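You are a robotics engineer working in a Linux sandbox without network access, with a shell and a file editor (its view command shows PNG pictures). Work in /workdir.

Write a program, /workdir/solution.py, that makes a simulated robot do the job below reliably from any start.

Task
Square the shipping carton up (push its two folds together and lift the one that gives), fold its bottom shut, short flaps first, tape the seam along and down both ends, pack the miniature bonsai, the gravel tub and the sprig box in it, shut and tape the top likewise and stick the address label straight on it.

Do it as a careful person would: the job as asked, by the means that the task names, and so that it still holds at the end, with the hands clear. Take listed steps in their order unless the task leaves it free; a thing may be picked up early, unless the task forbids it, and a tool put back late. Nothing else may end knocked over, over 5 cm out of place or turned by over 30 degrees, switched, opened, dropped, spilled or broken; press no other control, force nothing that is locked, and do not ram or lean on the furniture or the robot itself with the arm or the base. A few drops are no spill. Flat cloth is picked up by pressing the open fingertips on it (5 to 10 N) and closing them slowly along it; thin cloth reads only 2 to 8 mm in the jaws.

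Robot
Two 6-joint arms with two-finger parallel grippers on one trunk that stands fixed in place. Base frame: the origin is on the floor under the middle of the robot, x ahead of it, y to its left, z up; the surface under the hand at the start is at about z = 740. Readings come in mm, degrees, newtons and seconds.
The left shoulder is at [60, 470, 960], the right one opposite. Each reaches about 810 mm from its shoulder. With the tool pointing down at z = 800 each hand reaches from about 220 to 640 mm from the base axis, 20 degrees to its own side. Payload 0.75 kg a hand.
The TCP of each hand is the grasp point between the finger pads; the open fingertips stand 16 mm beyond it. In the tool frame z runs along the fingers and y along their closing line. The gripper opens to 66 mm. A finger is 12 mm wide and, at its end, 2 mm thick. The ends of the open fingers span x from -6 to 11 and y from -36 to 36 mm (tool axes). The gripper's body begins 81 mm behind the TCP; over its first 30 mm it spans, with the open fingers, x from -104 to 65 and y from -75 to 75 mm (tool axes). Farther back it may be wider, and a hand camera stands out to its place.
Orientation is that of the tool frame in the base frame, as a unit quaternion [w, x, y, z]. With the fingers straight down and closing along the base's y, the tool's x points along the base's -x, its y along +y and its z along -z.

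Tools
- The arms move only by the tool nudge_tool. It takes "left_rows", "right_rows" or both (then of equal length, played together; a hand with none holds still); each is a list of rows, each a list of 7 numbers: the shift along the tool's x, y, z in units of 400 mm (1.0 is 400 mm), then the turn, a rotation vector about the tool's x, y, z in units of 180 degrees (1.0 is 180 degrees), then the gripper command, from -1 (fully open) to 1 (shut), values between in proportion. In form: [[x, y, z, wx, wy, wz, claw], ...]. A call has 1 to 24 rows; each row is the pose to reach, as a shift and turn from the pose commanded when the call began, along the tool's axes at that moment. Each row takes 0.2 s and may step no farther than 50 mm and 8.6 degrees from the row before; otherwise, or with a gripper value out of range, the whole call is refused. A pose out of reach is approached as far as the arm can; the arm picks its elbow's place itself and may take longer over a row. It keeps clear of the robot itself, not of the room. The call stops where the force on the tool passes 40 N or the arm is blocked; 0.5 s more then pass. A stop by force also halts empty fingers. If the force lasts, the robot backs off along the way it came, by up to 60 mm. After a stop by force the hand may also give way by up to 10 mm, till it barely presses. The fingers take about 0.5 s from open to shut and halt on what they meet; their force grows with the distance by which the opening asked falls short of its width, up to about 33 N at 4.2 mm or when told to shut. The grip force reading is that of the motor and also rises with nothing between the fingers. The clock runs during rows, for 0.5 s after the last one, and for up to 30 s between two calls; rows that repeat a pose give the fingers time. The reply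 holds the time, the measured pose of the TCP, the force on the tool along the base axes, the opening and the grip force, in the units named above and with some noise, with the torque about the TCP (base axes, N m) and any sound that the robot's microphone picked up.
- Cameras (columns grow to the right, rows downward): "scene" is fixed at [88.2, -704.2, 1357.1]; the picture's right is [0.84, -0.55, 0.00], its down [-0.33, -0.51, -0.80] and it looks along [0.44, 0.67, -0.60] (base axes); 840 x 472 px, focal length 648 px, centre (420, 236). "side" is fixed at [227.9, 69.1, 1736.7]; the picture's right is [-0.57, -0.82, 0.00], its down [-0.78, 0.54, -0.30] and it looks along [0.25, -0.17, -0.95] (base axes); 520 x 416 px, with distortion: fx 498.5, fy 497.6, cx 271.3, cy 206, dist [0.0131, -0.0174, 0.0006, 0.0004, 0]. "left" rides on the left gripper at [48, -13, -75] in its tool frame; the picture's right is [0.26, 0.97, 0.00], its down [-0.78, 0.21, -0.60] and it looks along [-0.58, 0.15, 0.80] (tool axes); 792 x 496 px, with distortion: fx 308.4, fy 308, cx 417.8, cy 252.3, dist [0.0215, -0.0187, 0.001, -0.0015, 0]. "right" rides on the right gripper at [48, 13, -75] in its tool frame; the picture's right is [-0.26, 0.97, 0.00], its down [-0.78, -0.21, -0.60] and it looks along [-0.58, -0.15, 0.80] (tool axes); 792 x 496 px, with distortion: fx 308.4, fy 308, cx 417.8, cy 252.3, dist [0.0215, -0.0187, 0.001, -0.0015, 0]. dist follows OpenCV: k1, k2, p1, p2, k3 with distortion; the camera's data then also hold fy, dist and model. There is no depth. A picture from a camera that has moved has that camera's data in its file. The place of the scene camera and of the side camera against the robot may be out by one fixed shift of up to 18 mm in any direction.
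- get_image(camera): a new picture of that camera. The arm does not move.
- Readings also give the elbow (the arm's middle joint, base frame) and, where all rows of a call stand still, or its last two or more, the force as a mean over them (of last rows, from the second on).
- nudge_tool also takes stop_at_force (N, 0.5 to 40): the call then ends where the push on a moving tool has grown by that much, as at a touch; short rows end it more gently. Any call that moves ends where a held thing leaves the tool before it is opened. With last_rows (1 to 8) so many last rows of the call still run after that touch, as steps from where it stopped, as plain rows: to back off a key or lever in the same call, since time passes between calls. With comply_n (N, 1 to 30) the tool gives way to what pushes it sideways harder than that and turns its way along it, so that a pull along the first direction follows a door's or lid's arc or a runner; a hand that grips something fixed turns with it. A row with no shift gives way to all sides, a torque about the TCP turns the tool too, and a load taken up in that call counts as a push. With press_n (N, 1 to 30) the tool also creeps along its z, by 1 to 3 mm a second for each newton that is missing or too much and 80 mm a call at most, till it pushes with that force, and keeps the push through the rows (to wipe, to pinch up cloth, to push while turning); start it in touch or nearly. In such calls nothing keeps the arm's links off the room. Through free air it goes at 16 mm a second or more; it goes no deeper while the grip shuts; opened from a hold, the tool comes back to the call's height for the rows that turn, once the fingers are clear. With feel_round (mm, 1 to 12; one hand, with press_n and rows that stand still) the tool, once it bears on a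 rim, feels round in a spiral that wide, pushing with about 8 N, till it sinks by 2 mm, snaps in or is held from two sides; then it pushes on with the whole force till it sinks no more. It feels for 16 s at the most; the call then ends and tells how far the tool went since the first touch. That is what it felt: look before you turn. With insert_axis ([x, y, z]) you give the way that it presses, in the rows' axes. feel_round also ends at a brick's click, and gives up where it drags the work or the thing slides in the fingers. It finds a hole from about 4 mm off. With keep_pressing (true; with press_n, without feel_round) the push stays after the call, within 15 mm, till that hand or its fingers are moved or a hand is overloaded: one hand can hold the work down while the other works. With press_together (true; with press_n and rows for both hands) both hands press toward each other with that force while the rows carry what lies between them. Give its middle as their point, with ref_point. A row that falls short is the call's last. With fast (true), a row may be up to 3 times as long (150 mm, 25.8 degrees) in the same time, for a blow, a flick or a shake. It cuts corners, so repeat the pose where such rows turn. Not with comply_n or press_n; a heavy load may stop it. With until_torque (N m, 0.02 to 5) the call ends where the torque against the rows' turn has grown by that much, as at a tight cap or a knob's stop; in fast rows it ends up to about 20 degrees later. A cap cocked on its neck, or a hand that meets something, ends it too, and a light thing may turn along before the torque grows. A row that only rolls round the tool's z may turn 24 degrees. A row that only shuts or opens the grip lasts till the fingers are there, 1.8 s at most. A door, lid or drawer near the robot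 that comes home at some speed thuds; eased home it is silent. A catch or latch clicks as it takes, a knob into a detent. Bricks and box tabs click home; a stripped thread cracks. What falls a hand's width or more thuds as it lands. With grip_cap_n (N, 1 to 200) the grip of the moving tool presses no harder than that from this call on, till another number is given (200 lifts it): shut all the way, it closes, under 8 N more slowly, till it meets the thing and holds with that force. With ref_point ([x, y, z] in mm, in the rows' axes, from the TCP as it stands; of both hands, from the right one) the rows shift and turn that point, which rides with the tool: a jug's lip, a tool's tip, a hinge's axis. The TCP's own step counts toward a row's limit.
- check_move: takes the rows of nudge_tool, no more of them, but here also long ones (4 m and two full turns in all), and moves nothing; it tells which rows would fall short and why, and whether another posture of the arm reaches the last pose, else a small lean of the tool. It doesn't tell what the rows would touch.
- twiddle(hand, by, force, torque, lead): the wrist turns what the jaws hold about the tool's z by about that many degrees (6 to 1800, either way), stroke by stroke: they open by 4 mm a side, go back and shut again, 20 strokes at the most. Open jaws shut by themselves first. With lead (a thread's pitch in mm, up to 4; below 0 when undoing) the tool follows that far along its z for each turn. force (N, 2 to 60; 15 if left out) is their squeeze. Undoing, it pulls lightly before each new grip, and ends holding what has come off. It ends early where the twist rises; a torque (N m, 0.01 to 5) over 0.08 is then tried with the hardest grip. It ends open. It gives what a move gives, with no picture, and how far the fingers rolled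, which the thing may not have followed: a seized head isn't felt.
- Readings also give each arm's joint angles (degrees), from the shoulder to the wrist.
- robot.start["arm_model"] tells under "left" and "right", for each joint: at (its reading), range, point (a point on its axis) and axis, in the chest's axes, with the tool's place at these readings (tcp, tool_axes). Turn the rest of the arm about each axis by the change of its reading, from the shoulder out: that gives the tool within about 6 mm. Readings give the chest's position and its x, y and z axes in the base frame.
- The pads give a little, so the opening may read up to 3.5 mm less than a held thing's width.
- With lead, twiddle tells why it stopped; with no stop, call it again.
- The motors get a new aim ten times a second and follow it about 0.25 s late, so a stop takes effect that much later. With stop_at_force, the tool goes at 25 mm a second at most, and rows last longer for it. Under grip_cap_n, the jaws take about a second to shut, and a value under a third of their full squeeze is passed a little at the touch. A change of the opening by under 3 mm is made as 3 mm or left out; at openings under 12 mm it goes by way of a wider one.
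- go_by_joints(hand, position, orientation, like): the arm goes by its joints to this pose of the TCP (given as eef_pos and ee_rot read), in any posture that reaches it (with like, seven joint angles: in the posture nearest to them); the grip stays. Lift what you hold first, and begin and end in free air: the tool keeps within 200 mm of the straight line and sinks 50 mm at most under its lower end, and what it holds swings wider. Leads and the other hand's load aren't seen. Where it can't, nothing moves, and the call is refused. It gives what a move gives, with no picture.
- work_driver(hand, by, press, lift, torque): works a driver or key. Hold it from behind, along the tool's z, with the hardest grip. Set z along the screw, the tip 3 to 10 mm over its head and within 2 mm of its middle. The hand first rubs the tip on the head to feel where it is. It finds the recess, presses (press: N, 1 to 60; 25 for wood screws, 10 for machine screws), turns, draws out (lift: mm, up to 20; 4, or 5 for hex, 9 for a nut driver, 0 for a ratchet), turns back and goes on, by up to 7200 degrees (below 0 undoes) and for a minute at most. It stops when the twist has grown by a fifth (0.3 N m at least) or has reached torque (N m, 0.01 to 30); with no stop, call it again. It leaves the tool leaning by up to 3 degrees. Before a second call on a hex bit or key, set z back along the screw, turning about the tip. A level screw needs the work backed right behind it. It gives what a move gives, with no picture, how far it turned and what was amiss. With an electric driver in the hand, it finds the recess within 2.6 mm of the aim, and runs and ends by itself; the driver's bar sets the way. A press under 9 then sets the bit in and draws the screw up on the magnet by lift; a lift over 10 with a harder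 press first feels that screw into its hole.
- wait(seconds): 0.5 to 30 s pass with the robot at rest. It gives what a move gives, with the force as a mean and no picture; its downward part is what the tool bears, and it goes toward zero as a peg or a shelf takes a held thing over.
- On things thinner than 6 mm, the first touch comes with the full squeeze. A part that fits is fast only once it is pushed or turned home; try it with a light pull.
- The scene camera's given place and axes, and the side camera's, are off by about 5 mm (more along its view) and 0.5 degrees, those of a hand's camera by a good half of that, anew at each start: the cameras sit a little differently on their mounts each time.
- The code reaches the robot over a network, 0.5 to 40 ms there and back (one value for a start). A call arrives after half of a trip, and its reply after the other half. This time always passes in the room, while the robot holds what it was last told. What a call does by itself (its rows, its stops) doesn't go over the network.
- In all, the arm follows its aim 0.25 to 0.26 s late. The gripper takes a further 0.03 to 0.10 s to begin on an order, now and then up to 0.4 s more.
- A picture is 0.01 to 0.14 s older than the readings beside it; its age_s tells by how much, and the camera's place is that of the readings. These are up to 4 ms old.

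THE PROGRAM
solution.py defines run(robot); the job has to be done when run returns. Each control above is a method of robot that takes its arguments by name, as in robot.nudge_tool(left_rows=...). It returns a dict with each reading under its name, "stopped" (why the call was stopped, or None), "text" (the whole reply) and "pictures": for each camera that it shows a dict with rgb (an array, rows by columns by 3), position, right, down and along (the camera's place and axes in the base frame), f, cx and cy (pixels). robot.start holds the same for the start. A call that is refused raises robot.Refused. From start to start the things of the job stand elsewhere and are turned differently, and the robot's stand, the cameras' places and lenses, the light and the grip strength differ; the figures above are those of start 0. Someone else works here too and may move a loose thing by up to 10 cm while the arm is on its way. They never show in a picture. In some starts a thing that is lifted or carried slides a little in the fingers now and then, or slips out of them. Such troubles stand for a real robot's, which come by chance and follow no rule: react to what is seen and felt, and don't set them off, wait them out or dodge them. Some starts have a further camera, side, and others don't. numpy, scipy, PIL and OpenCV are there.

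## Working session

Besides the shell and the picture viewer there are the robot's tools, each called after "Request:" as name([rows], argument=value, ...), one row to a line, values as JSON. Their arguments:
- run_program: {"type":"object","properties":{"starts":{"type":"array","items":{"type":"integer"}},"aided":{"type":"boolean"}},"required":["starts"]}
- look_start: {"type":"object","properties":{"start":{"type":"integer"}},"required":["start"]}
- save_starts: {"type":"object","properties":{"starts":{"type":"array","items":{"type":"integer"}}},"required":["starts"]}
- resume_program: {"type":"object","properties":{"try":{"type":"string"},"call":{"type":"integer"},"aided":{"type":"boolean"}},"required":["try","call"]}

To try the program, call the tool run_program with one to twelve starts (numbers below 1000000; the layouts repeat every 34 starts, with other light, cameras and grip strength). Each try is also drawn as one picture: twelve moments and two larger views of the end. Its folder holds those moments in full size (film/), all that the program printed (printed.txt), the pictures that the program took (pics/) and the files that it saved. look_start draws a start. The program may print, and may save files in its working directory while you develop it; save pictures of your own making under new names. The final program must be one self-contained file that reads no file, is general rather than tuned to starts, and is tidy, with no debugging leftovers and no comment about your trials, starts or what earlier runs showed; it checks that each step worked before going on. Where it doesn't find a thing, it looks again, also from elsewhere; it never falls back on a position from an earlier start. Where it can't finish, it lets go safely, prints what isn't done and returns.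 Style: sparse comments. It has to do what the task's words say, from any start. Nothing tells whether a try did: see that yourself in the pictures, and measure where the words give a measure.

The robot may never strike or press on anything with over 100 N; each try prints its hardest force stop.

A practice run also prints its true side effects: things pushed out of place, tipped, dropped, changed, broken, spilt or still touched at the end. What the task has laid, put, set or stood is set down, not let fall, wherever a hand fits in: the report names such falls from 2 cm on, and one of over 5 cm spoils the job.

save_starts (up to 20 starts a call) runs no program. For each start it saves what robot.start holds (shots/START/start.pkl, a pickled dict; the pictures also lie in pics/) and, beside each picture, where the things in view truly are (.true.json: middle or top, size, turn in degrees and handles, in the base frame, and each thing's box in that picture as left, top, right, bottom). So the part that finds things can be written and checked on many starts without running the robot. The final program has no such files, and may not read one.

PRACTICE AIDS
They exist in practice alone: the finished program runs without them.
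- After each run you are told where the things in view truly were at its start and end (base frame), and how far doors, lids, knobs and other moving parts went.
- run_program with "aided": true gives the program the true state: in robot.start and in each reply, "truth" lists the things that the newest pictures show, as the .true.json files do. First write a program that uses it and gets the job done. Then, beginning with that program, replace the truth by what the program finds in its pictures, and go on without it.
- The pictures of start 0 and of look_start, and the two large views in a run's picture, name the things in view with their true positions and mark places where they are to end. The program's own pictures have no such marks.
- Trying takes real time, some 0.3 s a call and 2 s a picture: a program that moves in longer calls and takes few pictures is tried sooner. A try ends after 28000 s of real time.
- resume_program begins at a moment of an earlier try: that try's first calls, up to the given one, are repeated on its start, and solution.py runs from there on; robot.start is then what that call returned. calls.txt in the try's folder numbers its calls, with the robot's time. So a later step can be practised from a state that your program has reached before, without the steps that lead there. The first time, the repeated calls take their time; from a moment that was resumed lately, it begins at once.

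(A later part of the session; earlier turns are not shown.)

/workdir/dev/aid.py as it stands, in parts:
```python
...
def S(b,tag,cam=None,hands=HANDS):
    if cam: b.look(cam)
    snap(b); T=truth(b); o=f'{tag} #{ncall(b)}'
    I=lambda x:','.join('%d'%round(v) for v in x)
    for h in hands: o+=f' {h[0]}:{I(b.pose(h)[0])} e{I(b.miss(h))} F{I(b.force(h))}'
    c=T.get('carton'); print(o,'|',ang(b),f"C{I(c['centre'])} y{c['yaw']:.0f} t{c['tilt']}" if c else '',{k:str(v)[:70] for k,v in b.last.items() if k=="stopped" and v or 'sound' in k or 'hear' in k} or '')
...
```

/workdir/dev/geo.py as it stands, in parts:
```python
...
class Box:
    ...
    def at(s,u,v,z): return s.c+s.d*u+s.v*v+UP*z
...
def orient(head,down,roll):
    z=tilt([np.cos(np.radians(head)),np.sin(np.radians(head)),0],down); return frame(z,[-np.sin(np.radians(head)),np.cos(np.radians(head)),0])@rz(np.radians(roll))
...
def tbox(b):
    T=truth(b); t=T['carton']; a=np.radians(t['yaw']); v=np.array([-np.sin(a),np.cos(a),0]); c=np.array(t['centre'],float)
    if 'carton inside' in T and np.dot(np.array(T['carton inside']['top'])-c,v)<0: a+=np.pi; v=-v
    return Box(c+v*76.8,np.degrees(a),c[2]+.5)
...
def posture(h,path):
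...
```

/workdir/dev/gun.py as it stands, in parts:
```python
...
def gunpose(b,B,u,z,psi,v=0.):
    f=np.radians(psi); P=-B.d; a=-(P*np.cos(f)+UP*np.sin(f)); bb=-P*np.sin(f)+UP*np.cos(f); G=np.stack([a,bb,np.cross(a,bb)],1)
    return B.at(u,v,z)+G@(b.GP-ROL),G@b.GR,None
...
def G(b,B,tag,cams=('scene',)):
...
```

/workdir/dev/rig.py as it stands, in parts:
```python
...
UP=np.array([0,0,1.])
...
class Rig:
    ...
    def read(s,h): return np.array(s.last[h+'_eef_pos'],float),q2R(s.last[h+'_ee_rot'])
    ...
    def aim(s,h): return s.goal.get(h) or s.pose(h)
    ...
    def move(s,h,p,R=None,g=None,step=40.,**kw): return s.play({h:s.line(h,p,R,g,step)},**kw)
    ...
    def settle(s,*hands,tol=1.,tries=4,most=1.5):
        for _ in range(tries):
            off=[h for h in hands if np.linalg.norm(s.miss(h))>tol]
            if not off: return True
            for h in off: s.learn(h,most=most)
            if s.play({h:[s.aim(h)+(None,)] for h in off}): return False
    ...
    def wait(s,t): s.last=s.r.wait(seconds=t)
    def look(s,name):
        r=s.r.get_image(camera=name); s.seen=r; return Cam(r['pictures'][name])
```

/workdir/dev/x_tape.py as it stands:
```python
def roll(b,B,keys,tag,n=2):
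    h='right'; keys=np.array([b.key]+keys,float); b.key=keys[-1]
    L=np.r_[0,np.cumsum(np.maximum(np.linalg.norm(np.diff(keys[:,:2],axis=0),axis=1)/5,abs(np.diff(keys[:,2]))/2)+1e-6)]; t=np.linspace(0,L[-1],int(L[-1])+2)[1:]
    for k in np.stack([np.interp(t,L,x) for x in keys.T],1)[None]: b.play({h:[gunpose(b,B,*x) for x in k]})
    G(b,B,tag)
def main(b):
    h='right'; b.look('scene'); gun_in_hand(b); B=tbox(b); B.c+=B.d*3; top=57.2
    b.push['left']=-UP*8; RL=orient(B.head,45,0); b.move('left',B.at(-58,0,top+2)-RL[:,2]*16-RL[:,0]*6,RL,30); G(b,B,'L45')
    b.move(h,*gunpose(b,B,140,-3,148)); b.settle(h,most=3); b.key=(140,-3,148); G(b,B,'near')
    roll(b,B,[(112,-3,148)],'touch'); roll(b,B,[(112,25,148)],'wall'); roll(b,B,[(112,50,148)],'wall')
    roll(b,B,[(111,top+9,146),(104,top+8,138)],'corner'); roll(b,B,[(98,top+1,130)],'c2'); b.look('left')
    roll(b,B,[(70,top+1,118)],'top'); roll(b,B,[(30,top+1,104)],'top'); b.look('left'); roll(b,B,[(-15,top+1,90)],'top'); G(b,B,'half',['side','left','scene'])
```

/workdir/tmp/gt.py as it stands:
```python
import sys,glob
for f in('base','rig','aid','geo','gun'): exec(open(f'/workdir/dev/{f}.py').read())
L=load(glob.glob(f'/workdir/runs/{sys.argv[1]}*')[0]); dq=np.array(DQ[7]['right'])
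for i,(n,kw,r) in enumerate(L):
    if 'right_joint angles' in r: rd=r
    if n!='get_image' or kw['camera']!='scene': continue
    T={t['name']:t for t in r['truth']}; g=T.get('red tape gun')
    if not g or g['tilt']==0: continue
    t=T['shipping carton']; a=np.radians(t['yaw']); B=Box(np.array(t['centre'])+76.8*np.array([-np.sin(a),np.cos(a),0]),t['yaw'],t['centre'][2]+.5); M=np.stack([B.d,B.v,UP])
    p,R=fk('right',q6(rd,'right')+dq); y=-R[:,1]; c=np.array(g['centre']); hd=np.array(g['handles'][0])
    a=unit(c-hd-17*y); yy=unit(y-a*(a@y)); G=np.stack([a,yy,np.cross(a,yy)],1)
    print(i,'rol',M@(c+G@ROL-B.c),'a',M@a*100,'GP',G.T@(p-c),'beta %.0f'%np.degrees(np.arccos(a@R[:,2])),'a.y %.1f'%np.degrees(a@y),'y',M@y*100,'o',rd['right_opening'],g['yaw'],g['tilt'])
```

Request:
resume_program(try="059_start7", call=292, aided=true)

```text
start 7: the program ran to its end; ended at 397 s after 27 calls; force stops 0; side effects: post carton back bottom is still touched; post carton front bottom is still touched; post gun is still touched; picture: runs/060_start7/film.png
truly, at the start (base frame, mm): shipping carton middle [450.0, -55.0, 742.0], turned -90.0 degrees; miniature bonsai middle [456.0, 315.0, 783.0], turned -162.0 degrees; shipping carton inside top [400.0, -55.0, 818.0], turned -90.0 degrees; gravel tub middle [312.0, 283.0, 771.0], turned 174.0 degrees; sprig box middle [315.0, 152.0, 757.0], turned -12.0 degrees; address label middle [555.0, 220.0, 815.0], turned -90.0 degrees; shipping carton front bottom flap middle [356.0, -55.0, 742.0], turned to 0.0 degrees (shut 90.0, open 0.0); shipping carton left bottom flap middle [360.0, -20.0, 748.0], turned to 0.0 degrees (shut 90.0, open 0.0); shipping carton back bottom flap middle [356.0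, -205.0, 751.0], turned to 0.0 degrees (shut 90.0, open 0.0); shipping carton left wall middle [450.0, -20.0, 748.0], turned to 2.0 degrees (shut 90.0, open 0.0); shipping carton back wall middle [450.0, -205.0, 751.0], turned to 178.0 degrees (shut 90.0, open 0.0); label feeder middle [581.0, 220.0, 777.0], turned -90.0 degrees; shipping carton left top flap middle [540.0, -20.0, 748.0], turned to 0.0 degrees (shut 90.0, open 0.0); shipping carton front top flap middle [544.0, -55.0, 742.0], turned to 0.0 degrees (shut 90.0, open 0.0); shipping carton back top flap middle [544.0, -205.0, 751.0], turned to 0.0 degrees (shut 90.0, open 0.0); red tape gun middle [464.0, -456.0, 769.0], turned 10.0 degrees
truly, at the end (base frame, mm): shipping carton middle [310.0, -212.0, 871.0], turned -49.0 degrees; miniature bonsai middle [456.0, 315.0, 783.0], turned -162.0 degrees; shipping carton inside top [369.0, -162.0, 921.0], turned -49.0 degrees; gravel tub middle [312.0, 283.0, 771.0], turned 174.0 degrees; sprig box middle [266.0, 163.0, 757.0], turned -20.0 degrees; address label middle [555.0, 220.0, 815.0], turned -90.0 degrees; shipping carton left bottom flap middle [321.0, -110.0, 923.0], turned to 90.1 degrees (shut 90.0, open 0.0); shipping carton front bottom flap middle [339.0, -187.0, 927.0], turned to 90.3 degrees (shut 90.0, open 0.0); shipping carton back bottom flap middle [402.0, -142.0, 927.0], turned to 90.3 degrees (shut 90.0, open 0.0); red tape gun middle [394.0, -188.0, 1081.0], turned 116.0 degrees; shipping carton left wall middle [298.0, -80.0, 871.0], turned to 87.5 degrees (shut 90.0, open 0.0); shipping carton back wall middle [431.0, -117.0, 871.0], turned to 92.5 degrees (shut 90.0, open 0.0); shipping carton right bottom flap middle [420.0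, -219.0, 923.0], turned to 90.2 degrees (shut 90.0, open 0.0); shipping carton left top flap middle [298.0, -80.0, 782.0], turned to -0.1 degrees (shut 90.0, open 0.0); shipping carton right wall middle [444.0, -249.0, 871.0], turned to 87.5 degrees (shut 90.0, open 0.0); shipping carton back top flap middle [431.0, -117.0, 778.0], turned to -0.0 degrees (shut 90.0, open 0.0)
truly, parts that move: shipping carton front bottom flap turns from 90 (shut) to 0 (open) degrees: 0 at the start, 0 to 90.3 on the way, 90.3 at the end; shipping carton left bottom flap turns from 90 (shut) to 0 (open) degrees: 0 at the start, 0 to 90.1 on the way, 90.1 at the end; shipping carton back bottom flap turns from 90 (shut) to 0 (open) degrees: 0 at the start, 0 to 90.3 on the way, 90.3 at the end; shipping carton left wall turns from 90 (shut) to 0 (open) degrees: 2 at the start, 2 to 87.6 on the way, 87.5 at the end; shipping carton back wall turns from 90 (shut) to 0 (open) degrees: 178 at the start, 92.4 to 178 on the way, 92.5 at the end; shipping carton left top flap turns from 90 (shut) to 0 (open) degrees: 0 at the start, -0.1 to 0 on the way, -0.1 at the end; shipping carton front top flap turns from 90 (shut) to 0 (open) degrees: 0 at the start, 0 to 1.1 on the way, 1.1 at the end; shipping carton back top flap turns from 90 (shut) to 0 (open) degrees: 0 at the start, 0 to 0.8 on the way, -0 at the end
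```

```bash
cd /workdir && ./last; ./mo side,left 2 640 - -
```

```text
/workdir/runs/060_start7
L45 #295 rol 145,-10,-12 (146,-12,-12) F 0,-1,-5 L 0,4,16 3,2,1 C310,-212,871 y-49 t90 90 90 1  
near #298 rol 140,-1,-3 (141,-3,-3) F 5,4,-6 L -1,2,16 3,2,1 C310,-212,871 y-49 t90 90 90 1  
touch #300 rol 124,0,-4 (124,-2,-3) F 10,3,-6 L -2,3,16 3,2,1 C310,-212,871 y-49 t90 90 90 1  
wall #302 rol 124,1,23 (125,-1,23) F 4,1,-8 L -2,3,15 3,2,1 C310,-212,871 y-49 t90 90 90 1  ['heard: rip']
wall #304 rol 123,1,49 (125,0,47) F 3,1,-7 L -2,3,16 3,2,1 C310,-212,871 y-49 t90 90 90 1  
corner #306 rol 104,2,67 (105,0,66) F 6,5,-5 L 0,2,16 3,2,1 C310,-212,871 y-49 t90 90 90 -0  ['heard: snap, rip']
c2 #308 rol 98,4,66 (99,2,68) F 5,4,-1 L -1,0,15 3,2,1 C310,-212,871 y-49 t90 90 90 -0  
top #311 rol 69,4,64 (71,3,66) F 3,3,-2 L 0,2,16 3,2,1 C310,-212,871 y-49 t90 90 90 -0  
top #313 rol 28,4,64 (29,4,66) F 2,4,-2 L -1,2,15 3,2,1 C310,-212,871 y-49 t90 90 90 -0  
top #316 rol -22,5,63 (-21,3,67) F 1,0,-6 L -1,2,16 3,2,1 C310,-212,871 y-49 t90 90 90 -0  ['heard: snap, rip']
half #319 rol -22,5,63 (-21,3,67) F 1,0,-6 L -1,2,16 3,2,1 C310,-212,871 y-49 t90 90 90 -0  ['heard: snap, rip']
/workdir/runs/060_start7 4 (1024, 1280, 3)
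```

View /workdir/tmp/m.png

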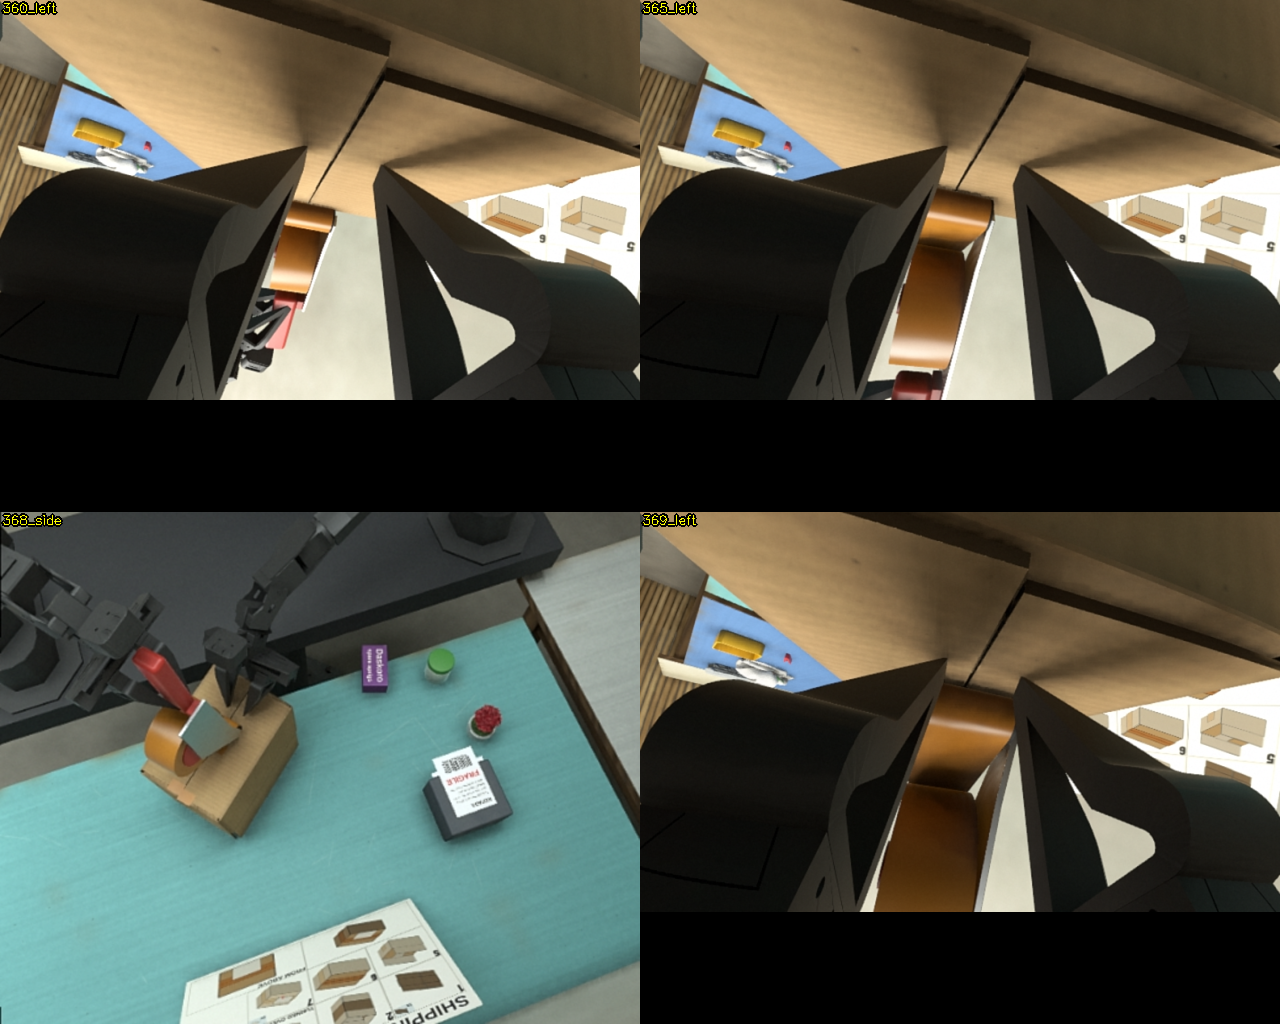

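```bash
cd /workdir && python3 tmp/gt.py 060 | tail -4; python3 - <<'E'
s=open('/workdir/dev/x_tape.py').read()
a=s.index('def main'); open('/workdir/dev/gun.py','a').write(s[:a])
E
cat > dev/x_tape2.py <<'E'
def main(b):
    h='right'; b.look('scene'); B=tbox(b); B.c+=B.d*3; top=57.2
    for u in(99,87,75,63,51): roll(b,B,[(u,top-12,118)],'A')
    roll(b,B,[(51,top+3,146)],'cut'); roll(b,B,[(51,top+35,130),(40,top+25,110)],'up'); roll(b,B,[(40,top-8,110)],'down')
    for u in(28,16,4,-8,-20): roll(b,B,[(u,top-8,105)],'B')
    roll(b,B,[(-20,top+3,146)],'cut'); roll(b,B,[(-20,top+50,140)],'up'); b.move(h,*gunpose(b,B,200,top+70,130)); G(b,B,'away',['side','scene'])
E
./mk dev/gun.py+dev/x_tape2.py 060 308
```

```text
19 rol [75.   3.6 66.4] a [-47.4   1.6 -88. ] GP [-45.2 -15.7  -5.9] beta 45 a.y 0.7 y [ 87.5   0.3 -48.5] o 21.8 130.0 90
21 rol [32.9  4.2 66.4] a [-25.9   1.7 -96.6] GP [-45.9 -17.5  -5.6] beta 45 a.y 0.1 y [ 96.5  -0.1 -26.2] o 21.8 128.0 91
24 rol [-17.4   4.1  67.1] a [ -3.1   1.1 -99.9] GP [-44.9 -18.3  -6. ] beta 45 a.y -0.1 y [100.   -0.3  -3. ] o 21.8 117.0 90
27 rol [-17.4   4.1  67.1] a [ -3.1   1.1 -99.9] GP [-44.9 -18.3  -6. ] beta 45 a.y -0.1 y [100.   -0.3  -3. ] o 21.8 116.0 90
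dry ok, calls 34
```

Request:
resume_program(try="060_start7", call=308, aided=true)

```text
start 7: the program ran to its end; ended at 422 s after 34 calls; force stops 0; side effects: post carton back bottom is still touched; post carton front bottom is still touched; post gun is still touched; picture: runs/061_start7/film.png
truly, at the start (base frame, mm): shipping carton middle [450.0, -55.0, 742.0], turned -90.0 degrees; miniature bonsai middle [456.0, 315.0, 783.0], turned -162.0 degrees; shipping carton inside top [400.0, -55.0, 818.0], turned -90.0 degrees; gravel tub middle [312.0, 283.0, 771.0], turned 174.0 degrees; sprig box middle [315.0, 152.0, 757.0], turned -12.0 degrees; address label middle [555.0, 220.0, 815.0], turned -90.0 degrees; shipping carton front bottom flap middle [356.0, -55.0, 742.0], turned to 0.0 degrees (shut 90.0, open 0.0); shipping carton left bottom flap middle [360.0, -20.0, 748.0], turned to 0.0 degrees (shut 90.0, open 0.0); shipping carton back bottom flap middle [356.0, -205.0, 751.0], turned to 0.0 degrees (shut 90.0, open 0.0); shipping carton left wall middle [450.0, -20.0, 748.0], turned to 2.0 degrees (shut 90.0, open 0.0); shipping carton back wall middle [450.0, -205.0, 751.0], turned to 178.0 degrees (shut 90.0, open 0.0); label feeder middle [581.0, 220.0, 777.0], turned -90.0 degrees; shipping carton left top flap middle [540.0, -20.0, 748.0], turned to 0.0 degrees (shut 90.0, open 0.0); shipping carton front top flap middle [544.0, -55.0, 742.0], turned to 0.0 degrees (shut 90.0, open 0.0); shipping carton back top flap middle [544.0, -205.0, 751.0], turned to 0.0 degrees (shut 90.0, open 0.0); red tape gun middle [464.0, -456.0, 769.0], turned 10.0 degrees
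truly, at the end (base frame, mm): shipping carton middle [311.0, -212.0, 871.0], turned -49.0 degrees; miniature bonsai middle [456.0, 315.0, 783.0], turned -162.0 degrees; shipping carton inside top [369.0, -162.0, 921.0], turned -49.0 degrees; gravel tub middle [312.0, 283.0, 771.0], turned 174.0 degrees; sprig box middle [266.0, 163.0, 757.0], turned -20.0 degrees; address label middle [555.0, 220.0, 815.0], turned -90.0 degrees; shipping carton left bottom flap middle [322.0, -109.0, 923.0], turned to 90.1 degrees (shut 90.0, open 0.0); shipping carton front bottom flap middle [340.0, -187.0, 927.0], turned to 90.3 degrees (shut 90.0, open 0.0); red tape gun middle [583.0, -417.0, 1084.0], turned 134.0 degrees; shipping carton back bottom flap middle [403.0, -141.0, 927.0], turned to 90.3 degrees (shut 90.0, open 0.0); shipping carton left wall middle [298.0, -79.0, 871.0], turned to 87.5 degrees (shut 90.0, open 0.0); shipping carton back wall middle [432.0, -116.0, 871.0], turned to 92.5 degrees (shut 90.0, open 0.0); shipping carton right bottom flap middle [420.0, -219.0, 923.0], turned to 90.2 degrees (shut 90.0, open 0.0); shipping carton left top flap middle [298.0, -79.0, 782.0], turned to -0.1 degrees (shut 90.0, open 0.0); shipping carton right wall middle [444.0, -249.0, 871.0], turned to 87.5 degrees (shut 90.0, open 0.0); shipping carton back top flap middle [431.0, -117.0, 778.0], turned to 0.6 degrees (shut 90.0, open 0.0)
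truly, parts that move: shipping carton front bottom flap turns from 90 (shut) to 0 (open) degrees: 0 at the start, 0 to 90.3 on the way, 90.3 at the end; shipping carton left bottom flap turns from 90 (shut) to 0 (open) degrees: 0 at the start, 0 to 90.1 on the way, 90.1 at the end; shipping carton back bottom flap turns from 90 (shut) to 0 (open) degrees: 0 at the start, 0 to 90.3 on the way, 90.3 at the end; shipping carton left wall turns from 90 (shut) to 0 (open) degrees: 2 at the start, 2 to 87.5 on the way, 87.5 at the end; shipping carton back wall turns from 90 (shut) to 0 (open) degrees: 178 at the start, 92.5 to 178 on the way, 92.5 at the end; shipping carton left top flap turns from 90 (shut) to 0 (open) degrees: 0 at the start, -0.1 to 0 on the way, -0.1 at the end; shipping carton front top flap turns from 90 (shut) to 0 (open) degrees: 0 at the start, 0 to 0 on the way, 0 at the end; shipping carton back top flap turns from 90 (shut) to 0 (open) degrees: 0 at the start, 0 to 2.1 on the way, 0.6 at the end
```

```bash
cd /workdir && ./last | sed 's/L [-0-9,]* [-0-9,]* C/C/'; ./mo side 1 600 60,80,260,240 -
```

```text
/workdir/runs/061_start7
A #311 rol 97,8,61 (94,2,66) F 4,3,2 C310,-212,871 y-49 t90 90 90 -0  
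A #313 rol 86,8,58 (82,3,65) F 4,4,2 C310,-212,871 y-49 t90 90 90 -0  ['heard: rip']
A #315 rol 74,8,58 (69,4,67) F 4,3,2 C310,-212,871 y-49 t90 90 90 -0  ['heard: rip']
A #317 rol 62,7,58 (57,3,66) F 2,4,2 C310,-212,871 y-49 t90 90 90 -0  
A #319 rol 50,8,58 (43,3,67) F 3,3,1 C310,-212,871 y-49 t90 90 90 -0  ['heard: rip']
cut #321 rol 55,4,68 (53,0,76) F -1,-2,-1 C310,-212,871 y-49 t90 90 90 -0  
up #323 rol 39,3,85 (37,-1,91) F 3,5,-2 C310,-212,871 y-49 t90 90 90 -0  
down #325 rol 36,8,62 (36,4,66) F 0,0,3 C310,-212,871 y-49 t90 90 90 -0  
B #327 rol 25,8,61 (22,5,67) F 2,3,1 C310,-212,871 y-49 t90 90 90 -0  ['heard: rip']
B #329 rol 15,7,61 (11,5,67) F 2,4,1 C310,-212,871 y-49 t90 90 90 -0  ['heard: rip']
B #331 rol 4,6,61 (1,3,66) F 3,3,1 C310,-212,871 y-49 t90 90 90 -0  
B #333 rol -9,7,60 (-12,4,67) F 2,4,1 C310,-212,871 y-49 t90 90 90 -0  ['heard: rip']
B #335 rol -22,8,60 (-25,2,66) F 2,3,1 C310,-212,871 y-49 t90 90 90 -0  ['heard: rip']
cut #337 rol -9,18,99 (-12,-1,109) F 2,-4,17 C313,-210,871 y-49 t90 90 90 2  
up #339 rol -19,2,108 (-19,-9,113) F -1,1,-7 C311,-212,871 y-49 t90 90 90 1  
away #342 rol 199,0,132 (199,-10,136) F -6,-5,-6 C311,-212,871 y-49 t90 90 90 1  ['heard: snap']
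/workdir/runs/061_start7 1 (480, 600, 3)
```

View /workdir/tmp/m.png

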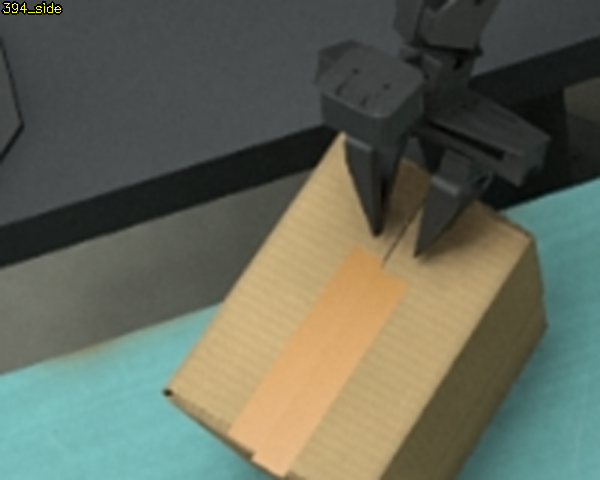

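```bash
cd /workdir
cat > dev/x_tape2.py <<'E'
def main(b):
    h='right'; b.look('scene'); B=tbox(b); B.c+=B.d*3; top=57.2
    p,R=b.aim('left'); b.push['left']=np.zeros(3); b.move('left',p+UP*14,step=8); S(b,'up','scene',['left'])
    RL=orient(B.head-42,48,0); at=lambda z:B.at(-52,57,top+z)-RL[:,2]*16-RL[:,0]*6
    print(posture('left',[(at(0),RL)])); b.move('left',at(16),RL,30,step=20); b.move('left',at(3)); b.settle('left'); b.push['left']=-UP*10; b.move('left',at(0)); S(b,'steady','scene',['left'])
    for u,psi in((-46,85),(-65,75),(-83,64),(-101,54)): roll(b,B,[(u,top-8,psi)],'top')
    roll(b,B,[(-104,top+5,37)],'lean'); roll(b,B,[(-122,top+4,36),(-121,top-8,36)],'round'); b.push['left']=-UP*10-B.d*3
    for z in(-9,-28,-47): roll(b,B,[(-102,top+z,36)],'wall')
    for psi in(44,50,56,62): roll(b,B,[(-106,top-47,psi)],f'cut{psi}')
    b.push['left']=-UP*10; roll(b,B,[(-150,top-40,55),(-150,top+60,60)],'off'); b.move(h,*gunpose(b,B,150,top+120,110)); G(b,B,'away',['side','scene'])
    b.push['left']=np.zeros(3); b.move('left',at(60)); b.wait(3); G(b,B,'free',['left','side','scene'])
E
./mk dev/gun.py+dev/x_tape2.py 061 335; grep float tmp/out.txt
```

```text
dry ok, calls 48
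(np.float64(31.48350074777985), array([ 52.4,  38.5,  63.9,  34.2,  47.9, -55.2]))
```

Request:
resume_program(try="061_start7", call=335, aided=true)

```text
start 7: the program ran to its end; ended at 457 s after 48 calls; force stops 0; side effects: post gun is still touched; picture: runs/062_start7/film.png
truly, at the start (base frame, mm): shipping carton middle [450.0, -55.0, 742.0], turned -90.0 degrees; miniature bonsai middle [456.0, 315.0, 783.0], turned -162.0 degrees; shipping carton inside top [400.0, -55.0, 818.0], turned -90.0 degrees; gravel tub middle [312.0, 283.0, 771.0], turned 174.0 degrees; sprig box middle [315.0, 152.0, 757.0], turned -12.0 degrees; address label middle [555.0, 220.0, 815.0], turned -90.0 degrees; shipping carton front bottom flap middle [356.0, -55.0, 742.0], turned to 0.0 degrees (shut 90.0, open 0.0); shipping carton left bottom flap middle [360.0, -20.0, 748.0], turned to 0.0 degrees (shut 90.0, open 0.0); shipping carton back bottom flap middle [356.0, -205.0, 751.0], turned to 0.0 degrees (shut 90.0, open 0.0); shipping carton left wall middle [450.0, -20.0, 748.0], turned to 2.0 degrees (shut 90.0, open 0.0); shipping carton back wall middle [450.0, -205.0, 751.0], turned to 178.0 degrees (shut 90.0, open 0.0); label feeder middle [581.0, 220.0, 777.0], turned -90.0 degrees; shipping carton left top flap middle [540.0, -20.0, 748.0], turned to 0.0 degrees (shut 90.0, open 0.0); shipping carton front top flap middle [544.0, -55.0, 742.0], turned to 0.0 degrees (shut 90.0, open 0.0); shipping carton back top flap middle [544.0, -205.0, 751.0], turned to 0.0 degrees (shut 90.0, open 0.0); red tape gun middle [464.0, -456.0, 769.0], turned 10.0 degrees
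truly, at the end (base frame, mm): shipping carton middle [309.0, -211.0, 871.0], turned -49.0 degrees; miniature bonsai middle [456.0, 315.0, 783.0], turned -162.0 degrees; shipping carton inside top [366.0, -161.0, 921.0], turned -49.0 degrees; gravel tub middle [312.0, 283.0, 771.0], turned 174.0 degrees; sprig box middle [266.0, 163.0, 757.0], turned -20.0 degrees; address label middle [555.0, 220.0, 815.0], turned -90.0 degrees; red tape gun middle [529.0, -353.0, 1175.0], turned 134.0 degrees; shipping carton back bottom flap middle [400.0, -140.0, 927.0], turned to 90.3 degrees (shut 90.0, open 0.0); shipping carton left bottom flap middle [319.0, -109.0, 923.0], turned to 90.0 degrees (shut 90.0, open 0.0); shipping carton front bottom flap middle [337.0, -186.0, 927.0], turned to 90.3 degrees (shut 90.0, open 0.0); shipping carton back wall middle [428.0, -115.0, 871.0], turned to 92.5 degrees (shut 90.0, open 0.0); shipping carton left wall middle [295.0, -79.0, 871.0], turned to 87.5 degrees (shut 90.0, open 0.0); shipping carton right bottom flap middle [418.0, -217.0, 923.0], turned to 90.0 degrees (shut 90.0, open 0.0); shipping carton right wall middle [442.0, -247.0, 871.0], turned to 87.5 degrees (shut 90.0, open 0.0); shipping carton back top flap middle [429.0, -114.0, 778.0], turned to -0.8 degrees (shut 90.0, open 0.0); shipping carton left top flap middle [295.0, -79.0, 782.0], turned to -0.1 degrees (shut 90.0, open 0.0)
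truly, parts that move: shipping carton front bottom flap turns from 90 (shut) to 0 (open) degrees: 0 at the start, 0 to 90.3 on the way, 90.3 at the end; shipping carton left bottom flap turns from 90 (shut) to 0 (open) degrees: 0 at the start, 0 to 90.1 on the way, 90 at the end; shipping carton back bottom flap turns from 90 (shut) to 0 (open) degrees: 0 at the start, 0 to 90.3 on the way, 90.3 at the end; shipping carton left wall turns from 90 (shut) to 0 (open) degrees: 2 at the start, 2 to 87.5 on the way, 87.5 at the end; shipping carton back wall turns from 90 (shut) to 0 (open) degrees: 178 at the start, 92.5 to 178 on the way, 92.5 at the end; shipping carton left top flap turns from 90 (shut) to 0 (open) degrees: 0 at the start, -0.1 to 0 on the way, -0.1 at the end; shipping carton front top flap turns from 90 (shut) to 0 (open) degrees: 0 at the start, 0 to 0 on the way, 0 at the end; shipping carton back top flap turns from 90 (shut) to 0 (open) degrees: 0 at the start, -1.9 to 0.2 on the way, -0.8 at the end
```

```bash
cd /workdir && ./last; ./mo side,scene,left 3 520 - -3:
```

```text
/workdir/runs/062_start7
up #338 l:329,-112,952 e1,3,-8 F0,2,-3 | kb90.3 kt0.2 fb90.3 lb90.1 lt-0.1 lw87.5 rb90.2 rw87.5 C311,-212,871 y-49 t90 
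(np.float64(31.48350074777985), array([ 52.4,  38.5,  63.9,  34.2,  47.9, -55.2]))
steady #346 l:379,-82,948 e0,-1,3 F-1,3,22 | kb90.3 kt-1.2 fb90.3 lb90.0 lt-0.1 lw87.5 rb90.1 rw87.5 C309,-213,871 y-49 t90 
top #348 rol -53,8,62 (-57,5,66) F 1,-4,-2 L -2,4,23 0,-1,3 C309,-213,871 y-49 t90 90 90 -1  ['heard: rip']
top #350 rol -69,6,63 (-73,-1,66) F 2,-3,0 L 0,4,23 0,-1,3 C309,-213,871 y-49 t90 90 90 -2  
top #352 rol -82,8,63 (-84,0,67) F 3,-4,2 L -2,4,24 0,-1,3 C309,-213,871 y-49 t90 90 90 -2  ['heard: rip']
top #354 rol -97,5,62 (-94,-5,67) F 3,-4,1 L 0,2,22 0,-1,3 C309,-213,871 y-49 t90 90 90 -2  ['heard: rip']
lean #356 rol -108,-2,62 (-106,-11,69) F 5,-3,-4 L -1,3,23 0,-1,3 C309,-214,871 y-49 t90 90 90 -2  
round #358 rol -125,-3,48 (-125,-12,53) F -1,1,-2 L 0,4,23 0,-1,3 C309,-214,871 y-49 t90 90 90 -2  
wall #360 rol -118,-4,43 (-123,-11,42) F -10,4,-3 L 0,3,22 0,-2,3 C309,-214,871 y-49 t90 90 90 -2  
wall #362 rol -117,-5,26 (-124,-12,24) F -3,-1,-2 L 1,4,22 0,-2,3 C309,-214,871 y-49 t90 90 90 -2  
wall #364 rol -116,-5,8 (-123,-14,6) F -3,-1,-3 L -1,4,24 0,-2,3 C309,-214,871 y-49 t90 90 90 -2  
cut44 #366 rol -116,-4,7 (-123,-13,6) F -8,5,-5 L -1,4,23 0,-2,3 C309,-214,871 y-49 t90 90 90 -2  
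cut50 #368 rol -119,-4,8 (-125,-12,8) F -7,4,-4 L -1,3,23 0,-2,3 C309,-214,871 y-49 t90 90 90 -2  ['heard: snap']
cut56 #370 rol -121,-4,8 (-129,-12,9) F -6,5,-2 L 0,3,23 0,-2,3 C309,-214,871 y-49 t90 90 90 -2  
cut62 #372 rol -124,-3,9 (-132,-11,11) F -7,3,-4 L -1,4,22 0,-2,3 C309,-214,871 y-49 t90 90 90 -2  
off #375 rol -156,-2,117 (-165,-9,119) F 2,-2,-7 L 0,3,23 0,-2,3 C309,-214,871 y-49 t90 90 90 -2  
away #378 rol 151,1,183 (146,-9,189) F -5,-4,-9 L -1,3,23 0,-2,3 C309,-214,871 y-49 t90 90 90 -2  
free #383 rol 151,2,184 (147,-7,188) F -4,-5,-8 L 0,0,-2 -4,-2,-9 C309,-211,871 y-49 t90 90 90 -1  
/workdir/runs/062_start7 3 (416, 1560, 3)
```

View /workdir/tmp/m.png

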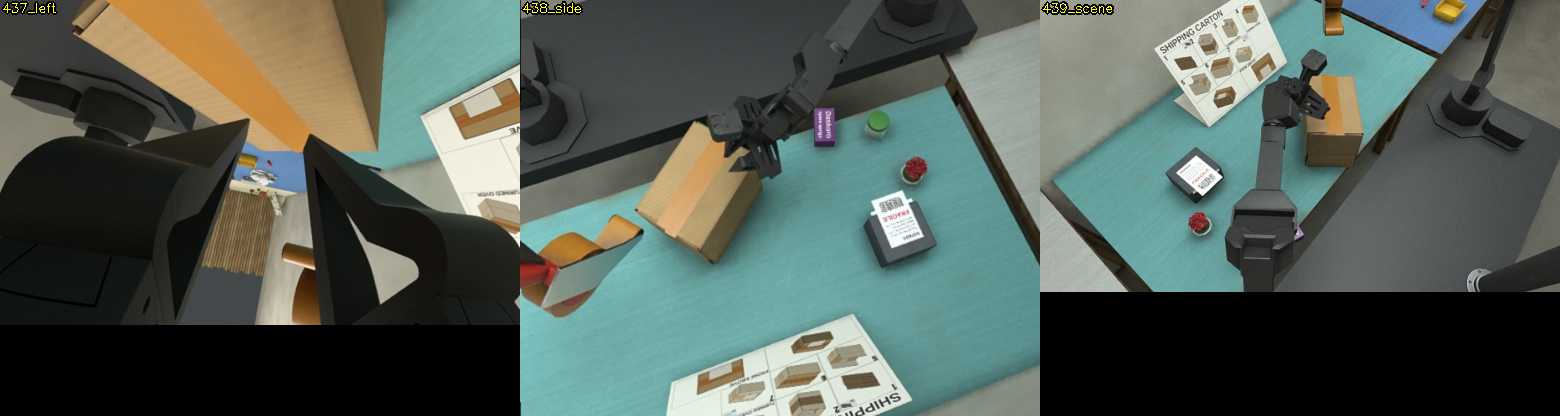

